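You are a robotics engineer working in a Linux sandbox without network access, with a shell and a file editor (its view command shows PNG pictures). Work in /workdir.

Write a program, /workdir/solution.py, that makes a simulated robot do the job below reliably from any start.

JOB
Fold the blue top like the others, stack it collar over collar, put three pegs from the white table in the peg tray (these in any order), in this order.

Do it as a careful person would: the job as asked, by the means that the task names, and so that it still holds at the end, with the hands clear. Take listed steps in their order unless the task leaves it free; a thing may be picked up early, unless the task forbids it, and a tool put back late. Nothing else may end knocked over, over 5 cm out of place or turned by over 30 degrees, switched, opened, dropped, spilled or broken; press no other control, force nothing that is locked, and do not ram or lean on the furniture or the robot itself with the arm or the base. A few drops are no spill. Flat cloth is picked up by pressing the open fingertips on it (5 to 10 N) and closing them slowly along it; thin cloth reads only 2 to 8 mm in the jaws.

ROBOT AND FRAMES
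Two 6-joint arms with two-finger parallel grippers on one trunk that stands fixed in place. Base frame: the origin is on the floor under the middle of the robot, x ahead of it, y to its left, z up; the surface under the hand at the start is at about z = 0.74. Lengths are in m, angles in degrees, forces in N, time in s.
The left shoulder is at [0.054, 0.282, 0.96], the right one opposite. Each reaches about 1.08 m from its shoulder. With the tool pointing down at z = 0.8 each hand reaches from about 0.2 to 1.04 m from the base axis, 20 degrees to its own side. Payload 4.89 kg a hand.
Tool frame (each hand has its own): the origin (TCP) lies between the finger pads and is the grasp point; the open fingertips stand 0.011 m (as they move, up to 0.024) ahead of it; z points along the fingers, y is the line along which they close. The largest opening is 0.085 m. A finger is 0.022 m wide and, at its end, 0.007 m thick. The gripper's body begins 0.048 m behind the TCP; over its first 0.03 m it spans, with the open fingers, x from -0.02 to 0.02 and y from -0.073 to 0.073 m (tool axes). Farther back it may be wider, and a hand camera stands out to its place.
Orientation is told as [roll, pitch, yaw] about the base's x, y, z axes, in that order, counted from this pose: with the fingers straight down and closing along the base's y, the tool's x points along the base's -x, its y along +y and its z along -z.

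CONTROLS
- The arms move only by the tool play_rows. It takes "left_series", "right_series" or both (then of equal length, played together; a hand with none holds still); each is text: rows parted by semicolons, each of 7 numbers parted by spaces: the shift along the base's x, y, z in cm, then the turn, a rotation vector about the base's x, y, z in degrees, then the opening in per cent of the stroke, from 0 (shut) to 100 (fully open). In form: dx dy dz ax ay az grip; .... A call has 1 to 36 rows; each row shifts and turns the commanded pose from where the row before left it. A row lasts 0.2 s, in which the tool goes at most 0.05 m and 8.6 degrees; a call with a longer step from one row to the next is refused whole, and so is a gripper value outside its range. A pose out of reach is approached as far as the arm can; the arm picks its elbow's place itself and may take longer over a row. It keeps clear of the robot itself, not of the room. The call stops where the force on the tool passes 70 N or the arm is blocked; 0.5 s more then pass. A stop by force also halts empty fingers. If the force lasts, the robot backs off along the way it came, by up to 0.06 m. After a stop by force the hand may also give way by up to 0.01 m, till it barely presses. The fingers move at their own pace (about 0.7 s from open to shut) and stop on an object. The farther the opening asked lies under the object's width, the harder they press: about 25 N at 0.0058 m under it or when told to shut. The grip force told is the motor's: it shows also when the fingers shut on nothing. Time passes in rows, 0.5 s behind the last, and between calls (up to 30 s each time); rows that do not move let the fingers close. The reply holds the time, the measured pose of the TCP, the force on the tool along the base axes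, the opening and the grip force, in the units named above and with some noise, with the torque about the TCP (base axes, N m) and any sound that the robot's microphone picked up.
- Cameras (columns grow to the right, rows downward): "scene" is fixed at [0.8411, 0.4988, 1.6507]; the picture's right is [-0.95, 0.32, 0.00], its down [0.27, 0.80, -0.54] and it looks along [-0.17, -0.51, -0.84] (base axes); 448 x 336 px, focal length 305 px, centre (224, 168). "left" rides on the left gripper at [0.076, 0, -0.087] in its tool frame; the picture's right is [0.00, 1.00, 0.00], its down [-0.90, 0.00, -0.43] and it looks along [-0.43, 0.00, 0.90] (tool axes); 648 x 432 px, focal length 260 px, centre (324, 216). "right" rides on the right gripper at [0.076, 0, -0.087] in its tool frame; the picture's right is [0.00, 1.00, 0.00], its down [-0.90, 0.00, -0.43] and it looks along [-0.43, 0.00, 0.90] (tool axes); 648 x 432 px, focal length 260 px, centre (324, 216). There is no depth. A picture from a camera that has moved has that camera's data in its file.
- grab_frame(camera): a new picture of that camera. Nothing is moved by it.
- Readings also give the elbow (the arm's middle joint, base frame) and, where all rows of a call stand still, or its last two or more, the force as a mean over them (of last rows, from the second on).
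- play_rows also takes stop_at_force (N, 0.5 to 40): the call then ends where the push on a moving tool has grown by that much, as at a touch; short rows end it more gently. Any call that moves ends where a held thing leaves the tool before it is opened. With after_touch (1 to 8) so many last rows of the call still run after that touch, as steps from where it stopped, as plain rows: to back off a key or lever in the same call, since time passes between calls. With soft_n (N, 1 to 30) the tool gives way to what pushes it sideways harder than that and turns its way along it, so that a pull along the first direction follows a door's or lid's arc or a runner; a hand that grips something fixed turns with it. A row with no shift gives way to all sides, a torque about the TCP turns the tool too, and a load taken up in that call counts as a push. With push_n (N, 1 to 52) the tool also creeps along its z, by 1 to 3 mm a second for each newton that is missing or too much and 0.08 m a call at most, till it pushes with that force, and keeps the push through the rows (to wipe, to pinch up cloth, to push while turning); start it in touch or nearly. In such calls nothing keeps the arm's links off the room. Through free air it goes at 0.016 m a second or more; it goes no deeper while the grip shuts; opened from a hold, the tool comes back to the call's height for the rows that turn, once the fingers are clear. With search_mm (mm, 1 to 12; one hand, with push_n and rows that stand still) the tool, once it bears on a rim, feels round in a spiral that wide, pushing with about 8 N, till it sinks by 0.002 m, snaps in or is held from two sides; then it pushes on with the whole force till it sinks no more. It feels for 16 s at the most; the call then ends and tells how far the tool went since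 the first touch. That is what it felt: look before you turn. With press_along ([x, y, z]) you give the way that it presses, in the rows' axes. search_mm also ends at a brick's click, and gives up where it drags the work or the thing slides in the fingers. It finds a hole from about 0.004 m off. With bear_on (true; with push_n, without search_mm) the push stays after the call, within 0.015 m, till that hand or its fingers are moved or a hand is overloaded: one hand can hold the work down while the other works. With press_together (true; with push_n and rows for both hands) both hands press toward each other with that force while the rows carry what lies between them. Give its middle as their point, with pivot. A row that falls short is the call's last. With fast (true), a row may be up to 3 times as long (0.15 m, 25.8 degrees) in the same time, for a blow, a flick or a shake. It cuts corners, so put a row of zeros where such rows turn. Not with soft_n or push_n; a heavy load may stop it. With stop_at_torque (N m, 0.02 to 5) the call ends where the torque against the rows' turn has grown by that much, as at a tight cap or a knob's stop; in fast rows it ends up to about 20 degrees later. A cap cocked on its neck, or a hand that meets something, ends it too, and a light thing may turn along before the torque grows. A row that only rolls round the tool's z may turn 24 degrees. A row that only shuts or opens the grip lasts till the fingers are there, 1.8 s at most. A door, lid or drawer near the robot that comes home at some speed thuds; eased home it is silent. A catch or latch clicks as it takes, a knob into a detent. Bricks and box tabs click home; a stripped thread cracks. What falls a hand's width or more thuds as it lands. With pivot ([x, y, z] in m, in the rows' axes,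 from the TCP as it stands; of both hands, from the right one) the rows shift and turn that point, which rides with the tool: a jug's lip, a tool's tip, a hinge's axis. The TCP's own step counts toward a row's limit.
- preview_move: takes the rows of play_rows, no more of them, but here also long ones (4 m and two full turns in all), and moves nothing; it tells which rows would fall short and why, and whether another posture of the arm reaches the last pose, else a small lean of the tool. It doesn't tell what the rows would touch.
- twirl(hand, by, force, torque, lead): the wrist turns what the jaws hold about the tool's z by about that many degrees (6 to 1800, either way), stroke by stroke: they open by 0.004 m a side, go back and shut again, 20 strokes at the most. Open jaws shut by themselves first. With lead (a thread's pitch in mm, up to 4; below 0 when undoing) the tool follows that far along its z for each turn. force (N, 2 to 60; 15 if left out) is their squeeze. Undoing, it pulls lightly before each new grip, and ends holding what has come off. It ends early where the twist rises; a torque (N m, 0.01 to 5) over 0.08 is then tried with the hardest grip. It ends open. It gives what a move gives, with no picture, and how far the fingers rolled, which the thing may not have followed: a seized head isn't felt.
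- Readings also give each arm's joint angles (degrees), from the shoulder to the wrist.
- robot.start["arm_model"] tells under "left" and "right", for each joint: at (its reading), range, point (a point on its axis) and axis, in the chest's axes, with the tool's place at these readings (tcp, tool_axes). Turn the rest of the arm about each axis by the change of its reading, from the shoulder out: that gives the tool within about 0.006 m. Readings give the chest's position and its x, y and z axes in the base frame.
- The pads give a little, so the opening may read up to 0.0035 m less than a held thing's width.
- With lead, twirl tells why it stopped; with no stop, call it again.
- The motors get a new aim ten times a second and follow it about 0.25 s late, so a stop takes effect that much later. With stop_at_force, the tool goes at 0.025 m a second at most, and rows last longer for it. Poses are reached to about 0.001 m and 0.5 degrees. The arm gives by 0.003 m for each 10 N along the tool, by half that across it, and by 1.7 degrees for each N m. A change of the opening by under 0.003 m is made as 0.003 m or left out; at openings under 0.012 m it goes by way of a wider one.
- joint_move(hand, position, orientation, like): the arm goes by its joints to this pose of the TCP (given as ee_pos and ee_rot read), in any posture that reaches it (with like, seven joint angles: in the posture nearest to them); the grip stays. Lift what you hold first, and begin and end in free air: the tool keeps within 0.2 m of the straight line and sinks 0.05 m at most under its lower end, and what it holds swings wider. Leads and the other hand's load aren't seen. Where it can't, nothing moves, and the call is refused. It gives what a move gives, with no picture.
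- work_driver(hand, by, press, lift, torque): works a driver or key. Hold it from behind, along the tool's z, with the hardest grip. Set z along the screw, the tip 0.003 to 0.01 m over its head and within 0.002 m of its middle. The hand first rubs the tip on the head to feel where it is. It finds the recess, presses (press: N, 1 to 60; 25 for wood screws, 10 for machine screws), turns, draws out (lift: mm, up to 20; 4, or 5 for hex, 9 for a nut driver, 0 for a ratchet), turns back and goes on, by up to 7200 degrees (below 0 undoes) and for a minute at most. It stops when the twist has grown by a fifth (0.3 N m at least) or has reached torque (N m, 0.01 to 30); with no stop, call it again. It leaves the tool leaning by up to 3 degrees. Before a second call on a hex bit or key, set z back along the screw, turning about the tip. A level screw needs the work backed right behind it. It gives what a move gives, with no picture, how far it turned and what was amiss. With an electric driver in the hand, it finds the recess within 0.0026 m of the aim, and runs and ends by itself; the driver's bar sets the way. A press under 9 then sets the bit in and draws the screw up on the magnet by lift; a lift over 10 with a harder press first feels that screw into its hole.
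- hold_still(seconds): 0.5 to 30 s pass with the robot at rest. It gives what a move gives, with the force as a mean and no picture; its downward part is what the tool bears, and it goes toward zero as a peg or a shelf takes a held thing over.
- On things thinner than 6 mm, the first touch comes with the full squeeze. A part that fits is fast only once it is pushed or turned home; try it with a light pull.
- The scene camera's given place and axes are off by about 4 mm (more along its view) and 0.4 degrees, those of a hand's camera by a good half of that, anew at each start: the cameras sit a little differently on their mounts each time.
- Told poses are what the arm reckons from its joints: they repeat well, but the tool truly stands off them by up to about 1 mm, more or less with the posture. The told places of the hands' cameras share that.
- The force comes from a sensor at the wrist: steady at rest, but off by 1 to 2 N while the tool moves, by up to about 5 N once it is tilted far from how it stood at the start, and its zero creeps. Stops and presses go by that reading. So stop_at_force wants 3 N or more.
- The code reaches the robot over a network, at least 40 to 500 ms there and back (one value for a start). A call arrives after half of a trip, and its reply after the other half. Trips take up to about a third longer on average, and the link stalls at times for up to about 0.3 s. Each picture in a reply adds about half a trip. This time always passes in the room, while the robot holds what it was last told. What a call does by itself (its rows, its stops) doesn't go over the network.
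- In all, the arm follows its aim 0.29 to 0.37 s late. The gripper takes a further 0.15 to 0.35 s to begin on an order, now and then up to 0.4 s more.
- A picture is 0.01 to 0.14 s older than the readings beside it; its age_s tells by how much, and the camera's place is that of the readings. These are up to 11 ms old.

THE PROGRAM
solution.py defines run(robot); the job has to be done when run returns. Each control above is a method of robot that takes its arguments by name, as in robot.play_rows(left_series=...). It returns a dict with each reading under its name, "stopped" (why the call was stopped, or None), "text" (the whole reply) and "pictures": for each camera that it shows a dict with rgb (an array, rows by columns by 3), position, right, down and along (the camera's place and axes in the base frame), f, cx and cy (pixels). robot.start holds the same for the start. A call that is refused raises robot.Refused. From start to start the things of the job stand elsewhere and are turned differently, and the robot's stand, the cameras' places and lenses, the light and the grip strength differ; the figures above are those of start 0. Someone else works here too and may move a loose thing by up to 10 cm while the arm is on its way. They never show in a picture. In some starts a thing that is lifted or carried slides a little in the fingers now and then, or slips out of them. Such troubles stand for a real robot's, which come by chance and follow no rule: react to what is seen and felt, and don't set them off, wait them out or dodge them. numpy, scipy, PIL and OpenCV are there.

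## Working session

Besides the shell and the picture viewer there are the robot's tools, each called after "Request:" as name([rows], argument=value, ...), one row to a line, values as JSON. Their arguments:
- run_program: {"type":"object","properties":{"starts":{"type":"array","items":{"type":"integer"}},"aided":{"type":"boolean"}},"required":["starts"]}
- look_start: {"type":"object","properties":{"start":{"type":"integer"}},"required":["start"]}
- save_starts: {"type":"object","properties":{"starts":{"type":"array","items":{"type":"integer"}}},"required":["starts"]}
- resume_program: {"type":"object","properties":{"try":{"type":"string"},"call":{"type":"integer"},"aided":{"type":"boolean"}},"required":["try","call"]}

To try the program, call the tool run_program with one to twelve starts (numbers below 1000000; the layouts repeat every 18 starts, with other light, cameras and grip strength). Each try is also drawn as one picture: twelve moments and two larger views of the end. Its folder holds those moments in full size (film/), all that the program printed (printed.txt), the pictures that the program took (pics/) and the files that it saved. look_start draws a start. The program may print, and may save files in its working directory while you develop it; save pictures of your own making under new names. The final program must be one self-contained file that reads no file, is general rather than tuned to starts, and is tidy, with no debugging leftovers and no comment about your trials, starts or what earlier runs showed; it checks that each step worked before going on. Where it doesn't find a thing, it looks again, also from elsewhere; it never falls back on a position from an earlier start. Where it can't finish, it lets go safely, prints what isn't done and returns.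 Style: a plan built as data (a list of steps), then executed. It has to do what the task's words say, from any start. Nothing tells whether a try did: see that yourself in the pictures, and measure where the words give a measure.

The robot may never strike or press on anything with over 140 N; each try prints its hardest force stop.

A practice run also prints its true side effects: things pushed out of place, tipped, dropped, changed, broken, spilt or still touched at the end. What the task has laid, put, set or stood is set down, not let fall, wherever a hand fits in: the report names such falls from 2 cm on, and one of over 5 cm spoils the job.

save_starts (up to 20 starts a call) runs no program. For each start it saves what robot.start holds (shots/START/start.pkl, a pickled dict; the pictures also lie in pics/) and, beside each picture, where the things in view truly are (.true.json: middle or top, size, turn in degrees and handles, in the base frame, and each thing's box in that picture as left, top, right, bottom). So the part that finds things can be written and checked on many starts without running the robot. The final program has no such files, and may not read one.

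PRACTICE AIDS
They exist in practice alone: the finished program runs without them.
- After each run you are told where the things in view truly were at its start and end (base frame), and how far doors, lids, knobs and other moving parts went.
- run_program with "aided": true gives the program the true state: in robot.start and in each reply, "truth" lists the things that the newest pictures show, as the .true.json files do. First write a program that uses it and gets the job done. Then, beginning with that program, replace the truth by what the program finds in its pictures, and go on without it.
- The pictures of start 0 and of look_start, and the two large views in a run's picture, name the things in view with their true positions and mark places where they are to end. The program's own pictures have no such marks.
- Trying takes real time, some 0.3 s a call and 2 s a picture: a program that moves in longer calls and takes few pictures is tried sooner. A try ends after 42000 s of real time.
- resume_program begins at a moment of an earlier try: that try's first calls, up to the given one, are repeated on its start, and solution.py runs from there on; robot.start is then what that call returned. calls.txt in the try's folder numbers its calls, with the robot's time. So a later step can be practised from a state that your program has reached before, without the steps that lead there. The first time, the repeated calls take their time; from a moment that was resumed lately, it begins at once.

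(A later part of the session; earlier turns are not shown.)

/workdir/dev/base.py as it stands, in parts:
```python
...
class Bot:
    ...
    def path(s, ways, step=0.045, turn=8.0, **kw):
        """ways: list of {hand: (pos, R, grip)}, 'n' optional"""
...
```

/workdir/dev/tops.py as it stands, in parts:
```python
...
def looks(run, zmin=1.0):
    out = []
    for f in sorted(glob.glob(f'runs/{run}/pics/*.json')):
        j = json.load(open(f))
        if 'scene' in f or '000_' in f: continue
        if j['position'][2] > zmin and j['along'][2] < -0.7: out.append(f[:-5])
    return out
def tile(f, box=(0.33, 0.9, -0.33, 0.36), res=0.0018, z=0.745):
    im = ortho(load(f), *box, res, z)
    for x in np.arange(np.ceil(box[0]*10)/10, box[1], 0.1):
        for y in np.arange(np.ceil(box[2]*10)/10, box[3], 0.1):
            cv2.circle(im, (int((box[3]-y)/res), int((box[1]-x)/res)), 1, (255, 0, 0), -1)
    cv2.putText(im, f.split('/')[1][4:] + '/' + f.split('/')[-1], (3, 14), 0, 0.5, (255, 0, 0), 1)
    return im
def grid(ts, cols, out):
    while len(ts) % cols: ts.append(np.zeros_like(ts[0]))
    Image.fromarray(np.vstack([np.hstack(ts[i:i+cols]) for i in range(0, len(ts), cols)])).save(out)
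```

View /workdir/pics/a.png

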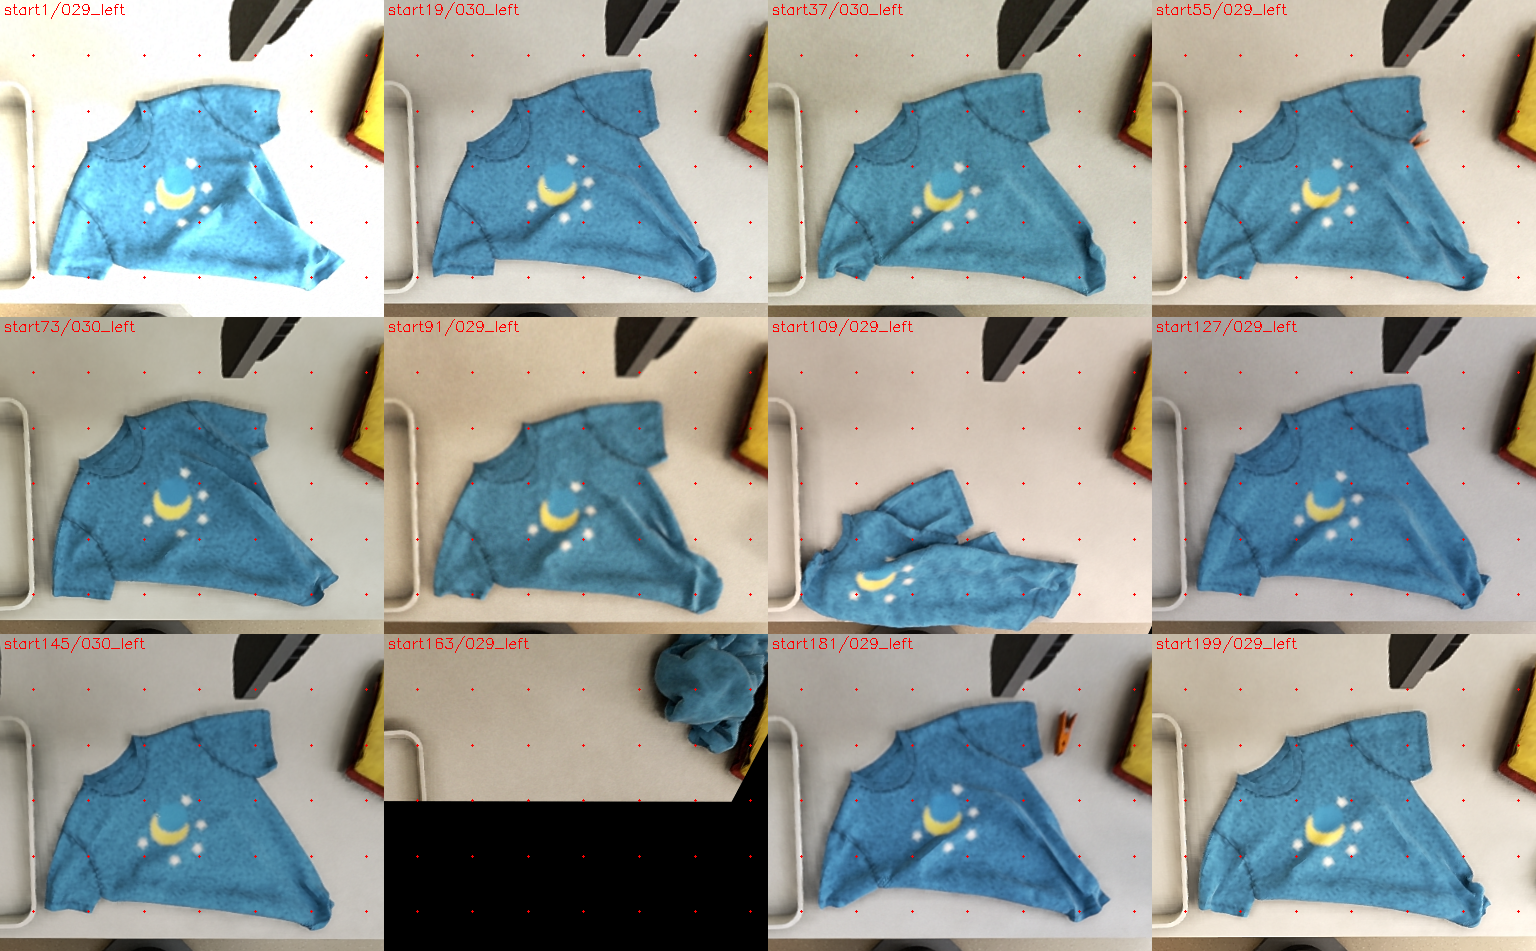

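View /workdir/pics/b.png

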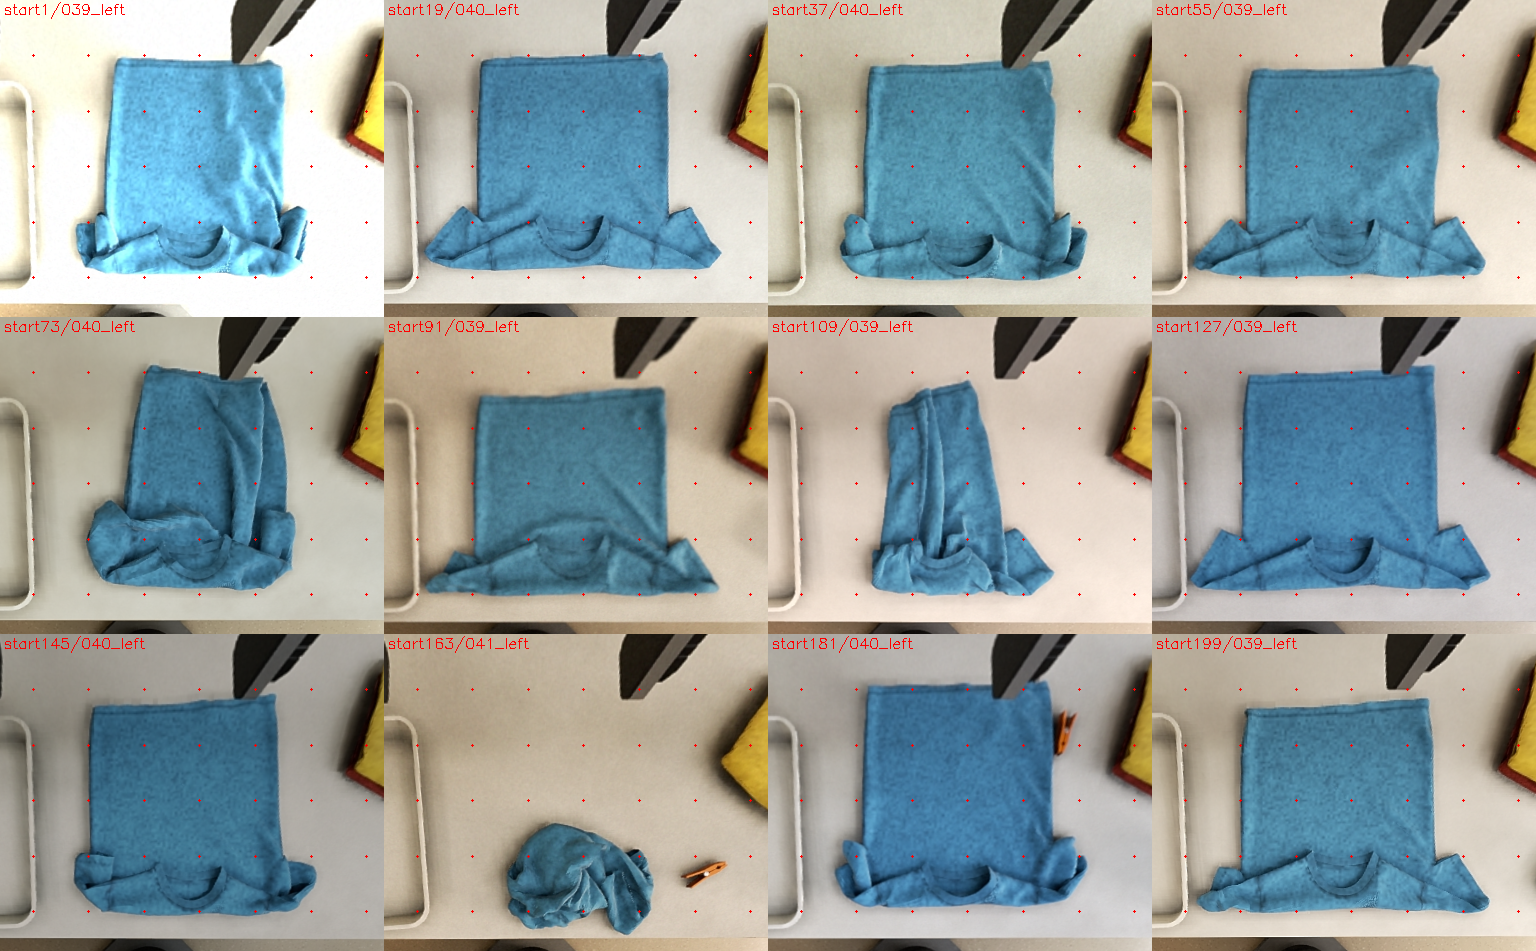

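```bash
cd /workdir; ls; ls dev runs; cat dev/base.py; cat dev/e3.py
```

```text
dev
pics
runs
shots
solution.py
start0
dev:
base.py
e1.py
e2.py
e3.py
mock.py
sheet.py
tops.py
viz.py

runs:
002_start1
003_start1
004_start1
004_start16
004_start5
006_start1
006_start109
006_start127
006_start145
006_start163
006_start181
006_start19
006_start199
006_start37
006_start55
006_start73
006_start91
import math, time, json
import numpy as np
import cv2
from scipy.spatial.transform import Rotation as Rot

R0 = np.diag([-1.0, 1.0, -1.0])
def ori(yaw=0.0, pitch=0.0, roll=0.0):
    return Rot.from_euler('xyz', [roll, pitch, yaw], degrees=True).as_matrix() @ R0

class Bot:
    def __init__(s, robot):
        s.r = robot; s.s = robot.start
        s.grip = {h: min(100.0, s.s[h+'_grip_width']/0.085*100) for h in ('left','right')}
        for h in s.grip:
            if s.s[h+'_finger_force'] > 5: s.grip[h] = 0.0
        s.t0 = time.time()
    def pos(s, h): return np.array(s.s[h+'_ee_pos'], float)
    def rot(s, h):
        r, p, y = s.s[h+'_ee_rot']; return ori(y, p, r)
    def take(s, rep):
        s.s = {**s.s, **rep}; return rep
    def log(s, tag=''):
        print('%-14s t=%.1f wall=%.0f' % (tag, s.s['t'], time.time()-s.t0), *['| %s %s %s F%s w%.4f ff%.0f' % (h[0], s.s[h+'_ee_pos'], s.s[h+'_ee_rot'], s.s[h+'_force'], s.s[h+'_grip_width'], s.s[h+'_finger_force']) for h in ('left','right')], s.s.get('stopped'))
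    def truth(s):
        for t in s.s.get('truth', []) or []:
            if isinstance(t, dict) and 'blue' in t.get('name',''): return t
    def path(s, ways, step=0.045, turn=8.0, **kw):
        """ways: list of {hand: (pos, R, grip)}, 'n' optional"""
        hands = [h for h in ('left','right') if any(h in w for w in ways)]
        cur = {h: (s.pos(h), s.rot(h), s.grip[h]) for h in hands}
        rows = {h: [] for h in hands}
        for w in ways:
            n = w.get('n', 1); nxt = {}
            for h in hands:
                p, R, g = (list(w.get(h, ())) + [None]*3)[:3]
                p = cur[h][0] if p is None else np.array(p, float)
                R = cur[h][1] if R is None else R
                g = cur[h][2] if g is None else g
                nxt[h] = (p, R, g)
                rv = Rot.from_matrix(R @ cur[h][1].T).as_rotvec(degrees=True)
                n = max(n, math.ceil(np.linalg.norm(p-cur[h][0])/w.get('step', step)-1e-9), math.ceil(np.linalg.norm(rv)/w.get('turn', turn)-1e-9))
            for h in hands:
                p, R, g = nxt[h]
                rv = Rot.from_matrix(R @ cur[h][1].T).as_rotvec(degrees=True)
                for i in range(n):
                    gi = cur[h][2] + (g-cur[h][2])*(i+1)/n
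                    rows[h].append(list((p-cur[h][0])/n*100) + list(rv/n) + [gi])
            cur = nxt
        N = len(rows[hands[0]])
        for a in range(0, N, 36):
            args = {h+'_series': '; '.join(' '.join('%.3f' % v for v in r) for r in rows[h][a:a+36]) for h in hands}
            rep = s.take(s.r.play_rows(**args, **kw))
            for h in hands: s.grip[h] = rows[h][min(a+36, N)-1][6]
            if rep['stopped']: break
        return rep
    def go(s, h, p=None, R=None, g=None, n=1, **kw):
        return s.path([{h: (p, R, g), 'n': n}], **kw)
    def pic(s, c):
        rep = s.take(s.r.grab_frame(camera=c))
        return rep['pictures'][c]

SIDE = {'left': 1.0, 'right': -1.0}
def other(h): return 'right' if h == 'left' else 'left'
def heading(h, p):
    d = np.array(p[:2]) - np.array([0.06, 0.42*SIDE[h]])
    return math.degrees(math.atan2(d[1], d[0]) + SIDE[h]*math.asin(min(1, 0.134/np.linalg.norm(d))))
def aim(head, tilt, spin=0.0):
    """tool leaning `tilt` deg from straight down towards `head`, spun about its own axis"""
    return Rot.from_euler('ZYZ', [head, -tilt, spin], degrees=True).as_matrix() @ R0
def ik(h, p, R):
    s = SIDE[h]; z = R[:, 2]
    W = np.array(p) - 0.242*z
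    a = math.radians(heading(h, W))
    fw = np.array([math.cos(a), math.sin(a), 0]); lat = np.array([-math.sin(a), math.cos(a), 0])
    ax = np.cross(z, lat); n = np.linalg.norm(ax); ax /= n
    W1 = W - 0.1*ax
    r = (W1 - np.array([0.06, 0.42*s, 0])) @ fw; dz = W1[2] - 0.96
    D = math.hypot(r, dz)
    if D > 0.817: return dict(D=D)
    q4 = math.acos(np.clip((D*D - 0.425**2 - 0.392**2)/(2*0.425*0.392), -1, 1))
    q2 = math.atan2(r, dz) - math.atan2(0.392*math.sin(q4), 0.425 + 0.392*math.cos(q4))
    q5 = math.degrees(q2 + q4 + math.atan2(ax[2], ax[0]*fw[0] + ax[1]*fw[1]))
    q6 = 90 + s*math.degrees(math.asin(z @ lat))
    q7 = s*math.degrees(math.atan2(np.cross(ax, -R[:, 0]) @ -z, ax @ -R[:, 0]))
    return dict(D=D, q=np.round([-s*math.degrees(a), math.degrees(q2), math.degrees(q4), q5, q6, q7], 1), W1=W1, W=W)

from scipy import ndimage as ndi
TZ = 0.74
def ext(w): return 0.011 + 0.93*(math.sqrt(0.0571**2 - (w/2-0.005)**2) - 0.043)
def pct(w): return min(100.0, w/0.085*100)
def P(xy, z): return np.array([xy[0], xy[1], z], float)
def unit(v): v = np.array(v, float); return v/np.linalg.norm(v)
def ang(v): return math.degrees(math.atan2(v[1], v[0]))
def vec(a): return np.array([math.cos(math.radians(a)), math.sin(math.radians(a))])
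def wrap(a, m=360): return (a + m/2) % m - m/2
def lean(head, t): return Rot.from_rotvec(-t*np.append(vec(head+90), 0), degrees=True).as_matrix()
def reach(h, p, yaw, tmin=0):
    hd = heading(h, p)
    for t in range(tmin, 91, 3):
        R = lean(hd, t) @ ori(yaw)
        if ik(h, p, R)['D'] < 0.79: break
    return R
def jaw_yaw(h, p, d, bias=None):
    """yaw so that the jaws close along d, camera preferably outside"""
    ref = heading(h, p) - SIDE[h]*35 if bias is None else bias
    return ref + wrap(ang(d) - 90 - ref, 180)
def project(p, X):
    d = np.asarray(X, float) - p['position']; z = d @ p['along']
    return p['cx'] + p['f']*(d @ p['right'])/z, p['cy'] + p['f']*(d @ p['down'])/z, z
def blue_pts(p, z=0.745, res=0.002):
    im = cv2.GaussianBlur(p['rgb'], (0, 0), 0.8).astype('f4')
    r = (im[..., 2]-im[..., 0])/(im[..., 2]+im[..., 0]+20)
    m = (r > 0.2).astype('f4')
    X, Y = np.meshgrid(np.arange(0.2, 1.2, res), np.arange(-0.6, 0.6, res), indexing='ij')
    u, v, d = project(p, np.stack([X, Y, np.full_like(X, z)], -1))
    M = cv2.remap(m, (u-.5).astype('f4'), (v-.5).astype('f4'), cv2.INTER_LINEAR) > 0.5
    lab, n = ndi.label(M)
    if n == 0: return np.zeros((0, 2))
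    M = ndi.binary_fill_holes(lab == 1+np.argmax(np.bincount(lab.ravel())[1:]))
    return np.stack([X[M], Y[M]], -1)
FS = [352.2, 397.6, 310.4, 345.4, 311.3, 347.6, 392.6, 359.2, 286.5, 346.7, 329.0, 311.9]
def run(robot):
    b = Bot(robot); k = int(np.argmin([abs(f - robot.start['pictures']['scene']['f']) for f in FS]))
    OPEN = [0.045, 0.032, 0.058][k % 3]; FRAC = [0.5, 0.7][k % 2]; HEMFIRST = k % 4 >= 2; TR = 'abc'[(k//4) % 3]
    print('variant', k, OPEN, FRAC, HEMFIRST, TR)
    yaw = {'left': 0, 'right': 0}
    def W(h, xy, z, g=None, y=None, tmin=0):
        if y is not None: yaw[h] = y
        return (P(xy, z), reach(h, P(xy, z), yaw[h], tmin), g)
    def show(tag):
        t = b.truth(); print(tag, t and (t['own_corners'], t['neck'], t['lies_open'], t['top_z'])); return t
    def pinch(spots, w=OPEN, zt=TZ, pre=()):
        """spots: hand -> (edge point, inward direction)"""
        for attempt in range(2):
            z = zt + ext(w) - 0.0003 - attempt*0.001
            c = {h: np.array(e[:2]) + unit(d)*(w/2 - 0.008 + attempt*0.012) for h, (e, d) in spots.items()}
            b.path(list(pre) + [{h: W(h, c[h], z+0.05, pct(w), jaw_yaw(h, c[h], spots[h][1])) for h in c}, {**{h: W(h, c[h], z+0.008) for h in c}}, {**{h: W(h, c[h], z) for h in c}, 'n': 2}])
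            b.log('press'); pre = ()
            b.path([{**{h: W(h, c[h], z + ext(0)-ext(w) + 0.0005, 0) for h in c}, 'n': 5}, {**{h: W(h, c[h], z + ext(0)-ext(w) + 0.002) for h in c}, 'n': 3}, {**{h: W(h, c[h], z + 0.015) for h in c}, 'n': 2}])
            b.log('pinched')
            for h in c: b.pic(h)
            spots = {h: s for h, s in spots.items() if b.s[h+'_grip_width'] < 0.0008}
            if not spots: return
        raise RuntimeError('pinch failed')
    def look(tag, pre=()):
        b.path(list(pre) + [{'left': (P([0.55, 0.16], 1.17), ori(0, 3), 100), 'right': (P([0.55, -0.12], 1.17), ori(0, 3), 100)}]); b.log(tag)
        yaw['left'] = yaw['right'] = 0
        pl = b.pic('left'); pr = b.pic('right')
        return show(tag), blue_pts(pl), blue_pts(pr)
    t = b.truth(); c = np.array(t['centre'])
    for p in [x for x in robot.start['truth'] if x['name'] == 'peg']:
        i = [x['centre'] for x in robot.start['truth'] if x['name'] == 'peg'].index(p['centre']); q = p['centre']
        y = jaw_yaw('right', q, vec(p['yaw']), 20); tray = np.array([0.45, -0.461]) + vec(146)*0.027*(i-1)
        b.path([{'right': W('right', q, 0.85, 60, y)}, {'right': W('right', q, 0.765)}, {'right': (None, None, 15)}]); b.log('peg')
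        b.path([{'right': W('right', q, 0.87)}, {'right': W('right', tray, 0.87, None, 56)}, {'right': W('right', tray, 0.773)}, {'right': (None, None, 32)}, {'right': W('right', tray, 0.9)}]); b.log('dropped')
    try:
        b.path([{'left': W('left', c, 0.88, 70, 0), 'right': W('right', [0.56, -0.3], 1.0, 100, 0)}]); b.log('near')
        b.path([{'left': W('left', c, 0.79)}, {'left': W('left', c, 0.791, 0), 'n': 3}, {'left': W('left', c, 0.793), 'n': 4}, {'left': W('left', c + [0, -0.05, 0], 1.1)}, {'left': W('left', [0.62, -0.06], 1.08)},
                {'left': W('left', [0.62, -0.04], 1.02)}, {'left': W('left', [0.62, 0.2], 0.86), 'right': W('right', [0.56, -0.2], 0.98)}]); b.log('lay1')
        b.pic('right'); t = show('lay1')
        def far_corner(t, h):
            oc = np.array(t['own_corners']); i = int(np.argmax(np.linalg.norm(oc - b.pos(h), axis=1))); print('corner', i); return oc[i], (b.pos(h) - oc[i])[:2]
        pinch({'right': far_corner(t, 'left')})
        b.path([{'left': (None, None, 70), 'right': (b.pos('right') + [0, 0, 0.04],), 'n': 3}, {'left': W('left', [0.55, 0.4], 1.0), 'right': W('right', [0.62, 0.05], 1.0)}, {'right': W('right', [0.62, 0.17], 1.33, None, 0, 50)},
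                {'right': W('right', [0.62, 0.16], 1.27, None, 0, 45)}, {'right': W('right', [0.62, -0.18], 1.0), 'left': W('left', [0.56, 0.25], 0.98, 100)}]); b.log('lay2')
        b.pic('left'); t = show('lay2')
        pinch({'left': far_corner(t, 'right')})
        b.path([{'left': W('left', [0.75, 0.24], 1.14), 'right': W('right', [0.75, -0.22], 1.14)}, {'left': W('left', [0.82, 0.26], 1.1, None, 0), 'right': W('right', [0.82, -0.21], 1.1, None, 0)},
                {'left': W('left', [0.48, 0.25], 0.83), 'right': W('right', [0.48, -0.21], 0.83)}, {'left': W('left', [0.41, 0.25], 0.78), 'right': W('right', [0.41, -0.21], 0.78)}]); b.log('lay3')
        t, pl, pr = look('diag', [{'left': (b.pos('left') + [0, 0, .005], None, 60), 'right': (b.pos('right') + [0, 0, .005], None, 60), 'n': 3}, {'left': (b.pos('left') + [0, 0, .1],), 'right': (b.pos('right') + [0, 0, .1],)}])
        oc = np.array(t['own_corners'])[:, :2]; nk = np.array(t['neck'][:2])
        sl, sr = sorted(oc[2:], key=lambda p: -p[1]); ax = unit(sl - sr); inw = np.array([-ax[1], ax[0]])
        pinch({'left': (nk + FRAC*(sl-nk), inw), 'right': (nk + FRAC*(sr-nk), inw)})
        d = np.linalg.norm(b.pos('left') - b.pos('right'))/2; yc = 0.02; print('half span', d)
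        def both(x, z, d, g=None, y=None): return {h: W(h, [x, yc + SIDE[h]*d], z, g, None if y is None else -SIDE[h]*y) for h in SIDE}
        b.path([both(0.72, 1.22, d, None, 90), both(0.9, 1.2, d + 0.005), both(0.9, 1.17, d + 0.005), both(0.55, 0.86, d), both(0.42, 0.775, d)]); b.log('lay4')
        t, pl, pr = look('flat', [dict(both(0.42, 0.78, d, 55), n=3), both(0.42, 0.88, d)])
        oc = np.array(t['own_corners'])[:, :2]; nk = np.array(t['neck'][:2])
        if t['lies_open'] < 0.75: return
        u = unit(oc[:2].mean(0) - nk); v = np.array([-u[1], u[0]])
        hem = dict(zip(('left', 'right'), sorted(oc[:2], key=lambda p: -p[1]))); pts = {'left': pl, 'right': pr}
        F = 0.095
        def fold(h, e, part=1.0):
            s = SIDE[h]; p = b.pos(h)[:2]; lat = (e - nk) @ v*s; land = 2*F - lat + 0.018; now = (p - nk) @ v*s
            q = p + v*s*(land - now); r = (now - land)/2; print('fold', h, lat, now, land)
            return [W(h, p + (q-p)*a, 0.768 + r*z) for a, z in ((0.2, 0.55), (0.5, 0.8), (0.8, 0.55), (1, 0.12))] + [W(h, q, 0.775, 45), W(h, q, 0.776), W(h, q, 0.776+0.001), W(h, q, 0.85)]
        def do_hem():
            e = {h: hem[h] - u*0.03 for h in SIDE}
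            pinch({h: (e[h], -v*SIDE[h]) for h in SIDE})
            for h in SIDE: b.path([{h: w} for w in fold(h, e[h])] + [{h: W(h, e[h] + v*SIDE[h]*0.05, 0.88)}])
            look('hem')
        def do_sleeves():
            e = {}
            for h in SIDE:
                dd = v*SIDE[h]*0.9 + u*0.43; q = pts[h][(pts[h] - nk) @ u < 0.22]; sc = q @ dd; m = q[sc > sc.max() - 0.02].mean(0); e[h] = m + unit(dd)*0.01
            pinch({h: (e[h], -v*SIDE[h]) for h in SIDE})
            for h in SIDE: b.path([{h: w} for w in fold(h, e[h])] + [{h: W(h, e[h], 0.88)}])
            look('sleeves')
        for f in ([do_hem, do_sleeves] if HEMFIRST else [do_sleeves, do_hem]): f()
        t = b.truth(); nk = np.array(t['neck'][:2]); hm = np.array(t['own_corners'])[:2, :2].mean(0); L = (hm - nk) @ u; print('L', L)
        pinch({h: (nk + v*SIDE[h]*0.082 + u*0.003, u) for h in SIDE})
        def two(a, z, g=None): return {h: W(h, nk + u*a + v*SIDE[h]*0.082, z, g) for h in SIDE}
        t, pl, pr = look('half', [two(0.07, 0.87), two(0.22, 0.94), two(L - 0.1, 0.87), two(L - 0.01, 0.785), dict(two(L - 0.01, 0.787, 50), n=3), two(L - 0.01, 0.9)])
        a = (pr - nk) @ u; s = (pr - nk) @ v; a0, a1 = np.percentile(a, [1, 99]); s0, s1 = np.percentile(s, [1, 99]); print('bundle', a1-a0, s1-s0)
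        C = np.array([0.72, -0.38]); pu = vec(-21); pv = vec(69); h = 'right'; rot = -21 - ang(u)
        b.go('left', P([0.5, 0.35], 1.1))
        if TR == 'a':
            pinch({h: (nk + u*a0 + v*(s0+s1)/2, u)}, w=0.06); y = yaw[h]
            way = [W(h, nk + u*(a0+0.1) + v*(s0+s1)/2, 1.04), W(h, C + pu*0.15, 1.05, None, y+rot), W(h, C + pu*0.14, 1.02), W(h, C - pu*0.04, 0.86), W(h, C - pu*0.11, 0.812)]
            b.path([{h: w} for w in way[:2]]); b.pic('scene'); b.go('left', P([0.6, 0.1], 1.0), aim(-50, 50)); b.pic('left')
            b.path([{h: w} for w in way[2:]] + [{h: W(h, C - pu*0.11, 0.814, 60), 'n': 3}, {h: W(h, C - pu*0.11, 0.95)}])
        elif TR == 'c':
            pinch({h: (nk + u*(a0+a1)/2 + v*s0, v)}, w=0.06); y = yaw[h]; p = b.pos(h)[:2]
            b.path([{h: w} for w in [W(h, p - v*0.01, 0.88), W(h, C + pv*0.12, 0.9, None, y+rot), W(h, C - pv*0.04, 0.87), W(h, C - pv*0.1, 0.812)]] + [{h: W(h, C - pv*0.1, 0.814, 60), 'n': 3}, {h: W(h, C - pv*0.1, 0.95)}])
        else:
            e = nk + u*a0 + v*(s0+s1)/2; T = 55; w = 0.06
            def S(xy, z, hd, tilt, w, g=None):
                R = aim(hd, tilt, 90); low = R[:, 2]*ext(w) + R[:, 1]*np.sign(-R[2, 1])*(w/2 + 0.007)
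                return (P(xy, z) - low, R, g)
            hd = ang(u)
            b.path([{h: S(e - u*0.03, 0.83, hd, T, w, pct(w))}, {h: S(e - u*0.03, 0.742, hd, T, w)}]); b.log('low')
            b.path([{h: S(e - u*0.025, 0.7395, hd, T, w)}, {h: S(e + u*0.045, 0.7395, hd, T, w), 'step': 0.02}]); b.log('under'); b.pic(h)
            b.path([{h: S(e + u*0.045, 0.742, hd, T, 0.01, 0), 'n': 4}, {h: S(e + u*0.045, 0.744, hd, T, 0.01), 'n': 3}]); b.log('shut'); b.pic(h)
            b.path([{h: S(e + u*0.1, 1.02, hd, 35, 0.01)}, {h: S(C + pu*0.14, 1.03, -21, 35, 0.01)}]); b.pic('scene'); b.go('left', P([0.6, 0.1], 1.0), aim(-50, 50)); b.pic('left')
            b.path([{h: S(C + pu*0.13, 0.99, -21, 35, 0.01)}, {h: S(C - pu*0.02, 0.84, -21, 50, 0.01)}, {h: S(C - pu*0.085, 0.785, -21, 60, 0.01)}, {h: S(C - pu*0.085, 0.784, -21, 60, 0.04, pct(0.04)), 'n': 4}, {h: S(C - pu*0.17, 0.783, -21, 60, 0.04)}, {h: S(C - pu*0.17, 0.9, -21, 50, 0.04)}])
        b.go(h, P(C - pu*0.07, 1.05), ori(-21), 100); b.pic(h); show('end'); b.log('end')
    except Exception as e:
        import traceback; traceback.print_exc(); b.pic('scene')
```

```bash
cd /workdir; cat dev/viz.py dev/tops.py dev/sheet.py dev/mock.py; ls runs/006_start181 runs/006_start181/pics runs/006_start181/film; cat runs/006_start181/calls.txt | head -120
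```

```text
import numpy as np, cv2, json, pickle
from PIL import Image
def load(path):
    p=json.load(open(path+'.json'))
    p={k:(np.array(v) if isinstance(v,list) else v) for k,v in p.items()}
    p['rgb']=np.array(Image.open(path+'.png').convert('RGB')); return p
def project(p,P):
    d=np.asarray(P,float)-p['position']; z=d@p['along']
    return p['cx']+p['f']*(d@p['right'])/z, p['cy']+p['f']*(d@p['down'])/z, z
def ortho(p,x0,x1,y0,y1,res,z=0.74):
    xs=np.arange(x1,x0,-res); ys=np.arange(y1,y0,-res)
    X,Y=np.meshgrid(xs,ys,indexing='ij')
    u,v,d=project(p,np.stack([X,Y,np.full_like(X,z)],-1))
    u[d<0.01]=-99
    im=cv2.remap(p['rgb'],(u-.5).astype('f4'),(v-.5).astype('f4'),cv2.INTER_LINEAR)
    return im
import sys, glob
sys.path.insert(0, 'dev')
from viz import *
def looks(run, zmin=1.0):
    out = []
    for f in sorted(glob.glob(f'runs/{run}/pics/*.json')):
        j = json.load(open(f))
        if 'scene' in f or '000_' in f: continue
        if j['position'][2] > zmin and j['along'][2] < -0.7: out.append(f[:-5])
    return out
def tile(f, box=(0.33, 0.9, -0.33, 0.36), res=0.0018, z=0.745):
    im = ortho(load(f), *box, res, z)
    for x in np.arange(np.ceil(box[0]*10)/10, box[1], 0.1):
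        for y in np.arange(np.ceil(box[2]*10)/10, box[3], 0.1):
            cv2.circle(im, (int((box[3]-y)/res), int((box[1]-x)/res)), 1, (255, 0, 0), -1)
    cv2.putText(im, f.split('/')[1][4:] + '/' + f.split('/')[-1], (3, 14), 0, 0.5, (255, 0, 0), 1)
    return im
def grid(ts, cols, out):
    while len(ts) % cols: ts.append(np.zeros_like(ts[0]))
    Image.fromarray(np.vstack([np.hstack(ts[i:i+cols]) for i in range(0, len(ts), cols)])).save(out)
import sys, glob, os
from PIL import Image, ImageDraw
def sheet(files, out, cols=4, w=486):
    h = w*2//3
    rows = (len(files)+cols-1)//cols
    W = Image.new('RGB', (cols*w, rows*h))
    for i, f in enumerate(files):
        im = Image.open(f).convert('RGB'); s = min(w/im.width, h/im.height)
        im = im.resize((int(im.width*s), int(im.height*s)), Image.LANCZOS)
        ImageDraw.Draw(im).text((3, 3), '/'.join(f.split('/')[-3::2]), fill=(255, 0, 0))
        W.paste(im, ((i % cols)*w, (i//cols)*h))
    W.save(out)
if __name__ == '__main__':
    sheet(sys.argv[4:], sys.argv[1], int(sys.argv[2]), int(sys.argv[3]))
import sys, pickle, json, numpy as np, copy
from scipy.spatial.transform import Rotation as Rot
src = open('solution.py').read(); G = {}; exec(compile(src, 'solution.py', 'exec'), G)
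class Mock:
    class Refused(Exception): pass
    def __init__(s, i, truths):
        s.start = pickle.load(open(f'shots/{i}/start.pkl', 'rb')); s.truths = truths
        th = {}
        for c in ('left', 'right', 'scene'):
            for t in json.load(open(f'shots/{i}/pics/000_{c}.true.json'))['things']: th[(t['name'], str(t.get('centre')))] = t
        s.start['truth'] = list(th.values()); s.s = {k: v for k, v in s.start.items() if k != 'pictures'}; s.n = 0
    def play_rows(s, **kw):
        s.n += 1
        for h in ('left', 'right'):
            if h+'_series' not in kw: continue
            rows = np.array([[float(x) for x in r.split()] for r in kw[h+'_series'].split(';')]); assert len(rows) <= 36
            p = np.array(s.s[h+'_ee_pos']); r, pi, y = s.s[h+'_ee_rot']; R = G['ori'](y, pi, r); bad = None
            for r in rows:
                assert np.linalg.norm(r[:3]) <= 5 and np.linalg.norm(r[3:6]) <= 8.6 and 0 <= r[6] <= 100, r
                p = p + r[:3]/100; R = Rot.from_rotvec(r[3:6], degrees=True).as_matrix() @ R
                k = G['ik'](h, p, R)
                if 'q' not in k or k['q'][2] > 150 or abs(k['q'][5]) > 170 or not 15 < k['q'][4] < 165: bad = (h, p.round(3), k.get('q'), k['D'])
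            if bad: print('   BAD call', s.n, bad)
            s.s[h+'_ee_pos'] = p.round(3).tolist(); s.s[h+'_ee_rot'] = Rot.from_matrix(R @ G['R0']).as_euler('xyz', degrees=True).round(1).tolist()
            s.s[h+'_grip_width'] = max(0.003, rows[-1, 6]*0.00085)
        s.s['t'] += len(rows)*0.2 + 0.6
        return dict(s.s)
    def grab_frame(s, camera):
        if s.truths: s.s['truth'] = [s.truths(s)]
        return dict(s.s, pictures={camera: s.start['pictures'][camera]})
runs/006_start181:
calls.txt
film
film.png
pics
printed.txt
solution.py

runs/006_start181/film:
00_0s.png
01_16s.png
02_27s.png
03_50s.png
04_63s.png
05_79s.png
06_96s.png
07_112s.png
08_125s.png
09_146s.png
10_163s.png
11_181s.png

runs/006_start181/pics:
000_left.json
000_left.png
000_right.json
000_right.png
000_scene.json
000_scene.png
014_right.json
014_right.png
018_right.json
018_right.png
021_left.json
021_left.png
025_left.json
025_left.png
029_left.json
029_left.png
030_right.json
030_right.png
035_left.json
035_left.png
036_right.json
036_right.png
040_left.json
040_left.png
041_right.json
041_right.png
045_left.json
045_left.png
046_right.json
046_right.png
052_left.json
052_left.png
053_right.json
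053_right.png
057_left.json
057_left.png
058_right.json
058_right.png
062_left.json
062_left.png
063_right.json
063_right.png
067_left.json
067_left.png
068_right.json
068_right.png
072_left.json
072_left.png
073_right.json
073_right.png
077_left.json
077_left.png
080_left.json
080_left.png
081_right.json
081_right.png
086_right.json
086_right.png
089_right.json
089_right.png
1 4.7 s play_rows
2 6.8 s play_rows
3 11.0 s play_rows
4 16.3 s play_rows
5 22.0 s play_rows
6 27.4 s play_rows
7 29.8 s play_rows
8 44.1 s play_rows
9 44.4 s grab_frame
10 47.3 s play_rows
11 50.4 s play_rows
12 50.6 s grab_frame
13 57.6 s play_rows
14 57.8 s grab_frame
15 60.4 s play_rows
16 63.2 s play_rows
17 63.4 s grab_frame
18 69.3 s play_rows
19 73.0 s play_rows
20 73.2 s grab_frame
21 73.6 s grab_frame
22 78.6 s play_rows
23 88.2 s play_rows
24 88.3 s grab_frame
25 88.7 s grab_frame
26 96.0 s play_rows
27 100.5 s play_rows
28 100.7 s grab_frame
29 101.0 s grab_frame
30 104.7 s play_rows
31 107.6 s play_rows
32 107.8 s grab_frame
33 108.1 s grab_frame
34 111.7 s play_rows
35 115.2 s play_rows
36 117.9 s play_rows
37 118.1 s grab_frame
38 118.6 s grab_frame
39 121.8 s play_rows
40 124.7 s play_rows
41 124.9 s grab_frame
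42 125.2 s grab_frame
43 127.7 s play_rows
44 135.0 s play_rows
45 135.2 s grab_frame
46 135.5 s grab_frame
47 137.1 s play_rows
48 138.3 s play_rows
49 141.0 s play_rows
50 141.2 s grab_frame
51 141.5 s grab_frame
52 145.7 s play_rows
53 148.6 s play_rows
54 148.8 s grab_frame
55 149.2 s grab_frame
56 151.1 s play_rows
57 154.6 s play_rows
58 154.8 s grab_frame
59 162.8 s play_rows
60 163.0 s grab_frame
61 163.3 s grab_frame
62 165.3 s play_rows
63 169.4 s play_rows
64 172.9 s play_rows
65 173.2 s grab_frame
66 179.0 s play_rows
67 180.7 s play_rows
68 180.9 s grab_frame
```

```bash
cd /workdir; cat > /tmp/v.py <<'E'
import sys; sys.path.insert(0,'dev')
from tops import *
ts=[]
for s in [1,19,37,55,73,91,127,145,181,199]:
    L=looks(f'006_start{s}')
    L=[l for l in L if 'right' in l]
    print(s,[l.split('/')[-1] for l in L])
    row=[tile(l,res=0.002) for l in L[:5]]
    while len(row)<5: row.append(np.zeros_like(row[0]))
    ts+=row
grid(ts[:25],5,'pics/c.png'); grid(ts[25:],5,'pics/d.png')
E
python3 /tmp/v.py
```

```text
1 ['014_right', '030_right', '040_right']
19 ['015_right', '031_right', '041_right', '053_right']
37 ['015_right', '031_right', '041_right', '053_right']
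55 ['014_right', '030_right', '040_right', '052_right']
73 ['015_right', '031_right', '041_right']
91 ['014_right', '030_right', '040_right', '052_right']
127 ['014_right', '030_right', '040_right', '052_right']
145 ['015_right', '031_right', '042_right', '053_right']
181 ['014_right', '030_right', '041_right', '053_right', '068_right', '081_right', '089_right']
199 ['014_right', '030_right', '040_right', '052_right']
```

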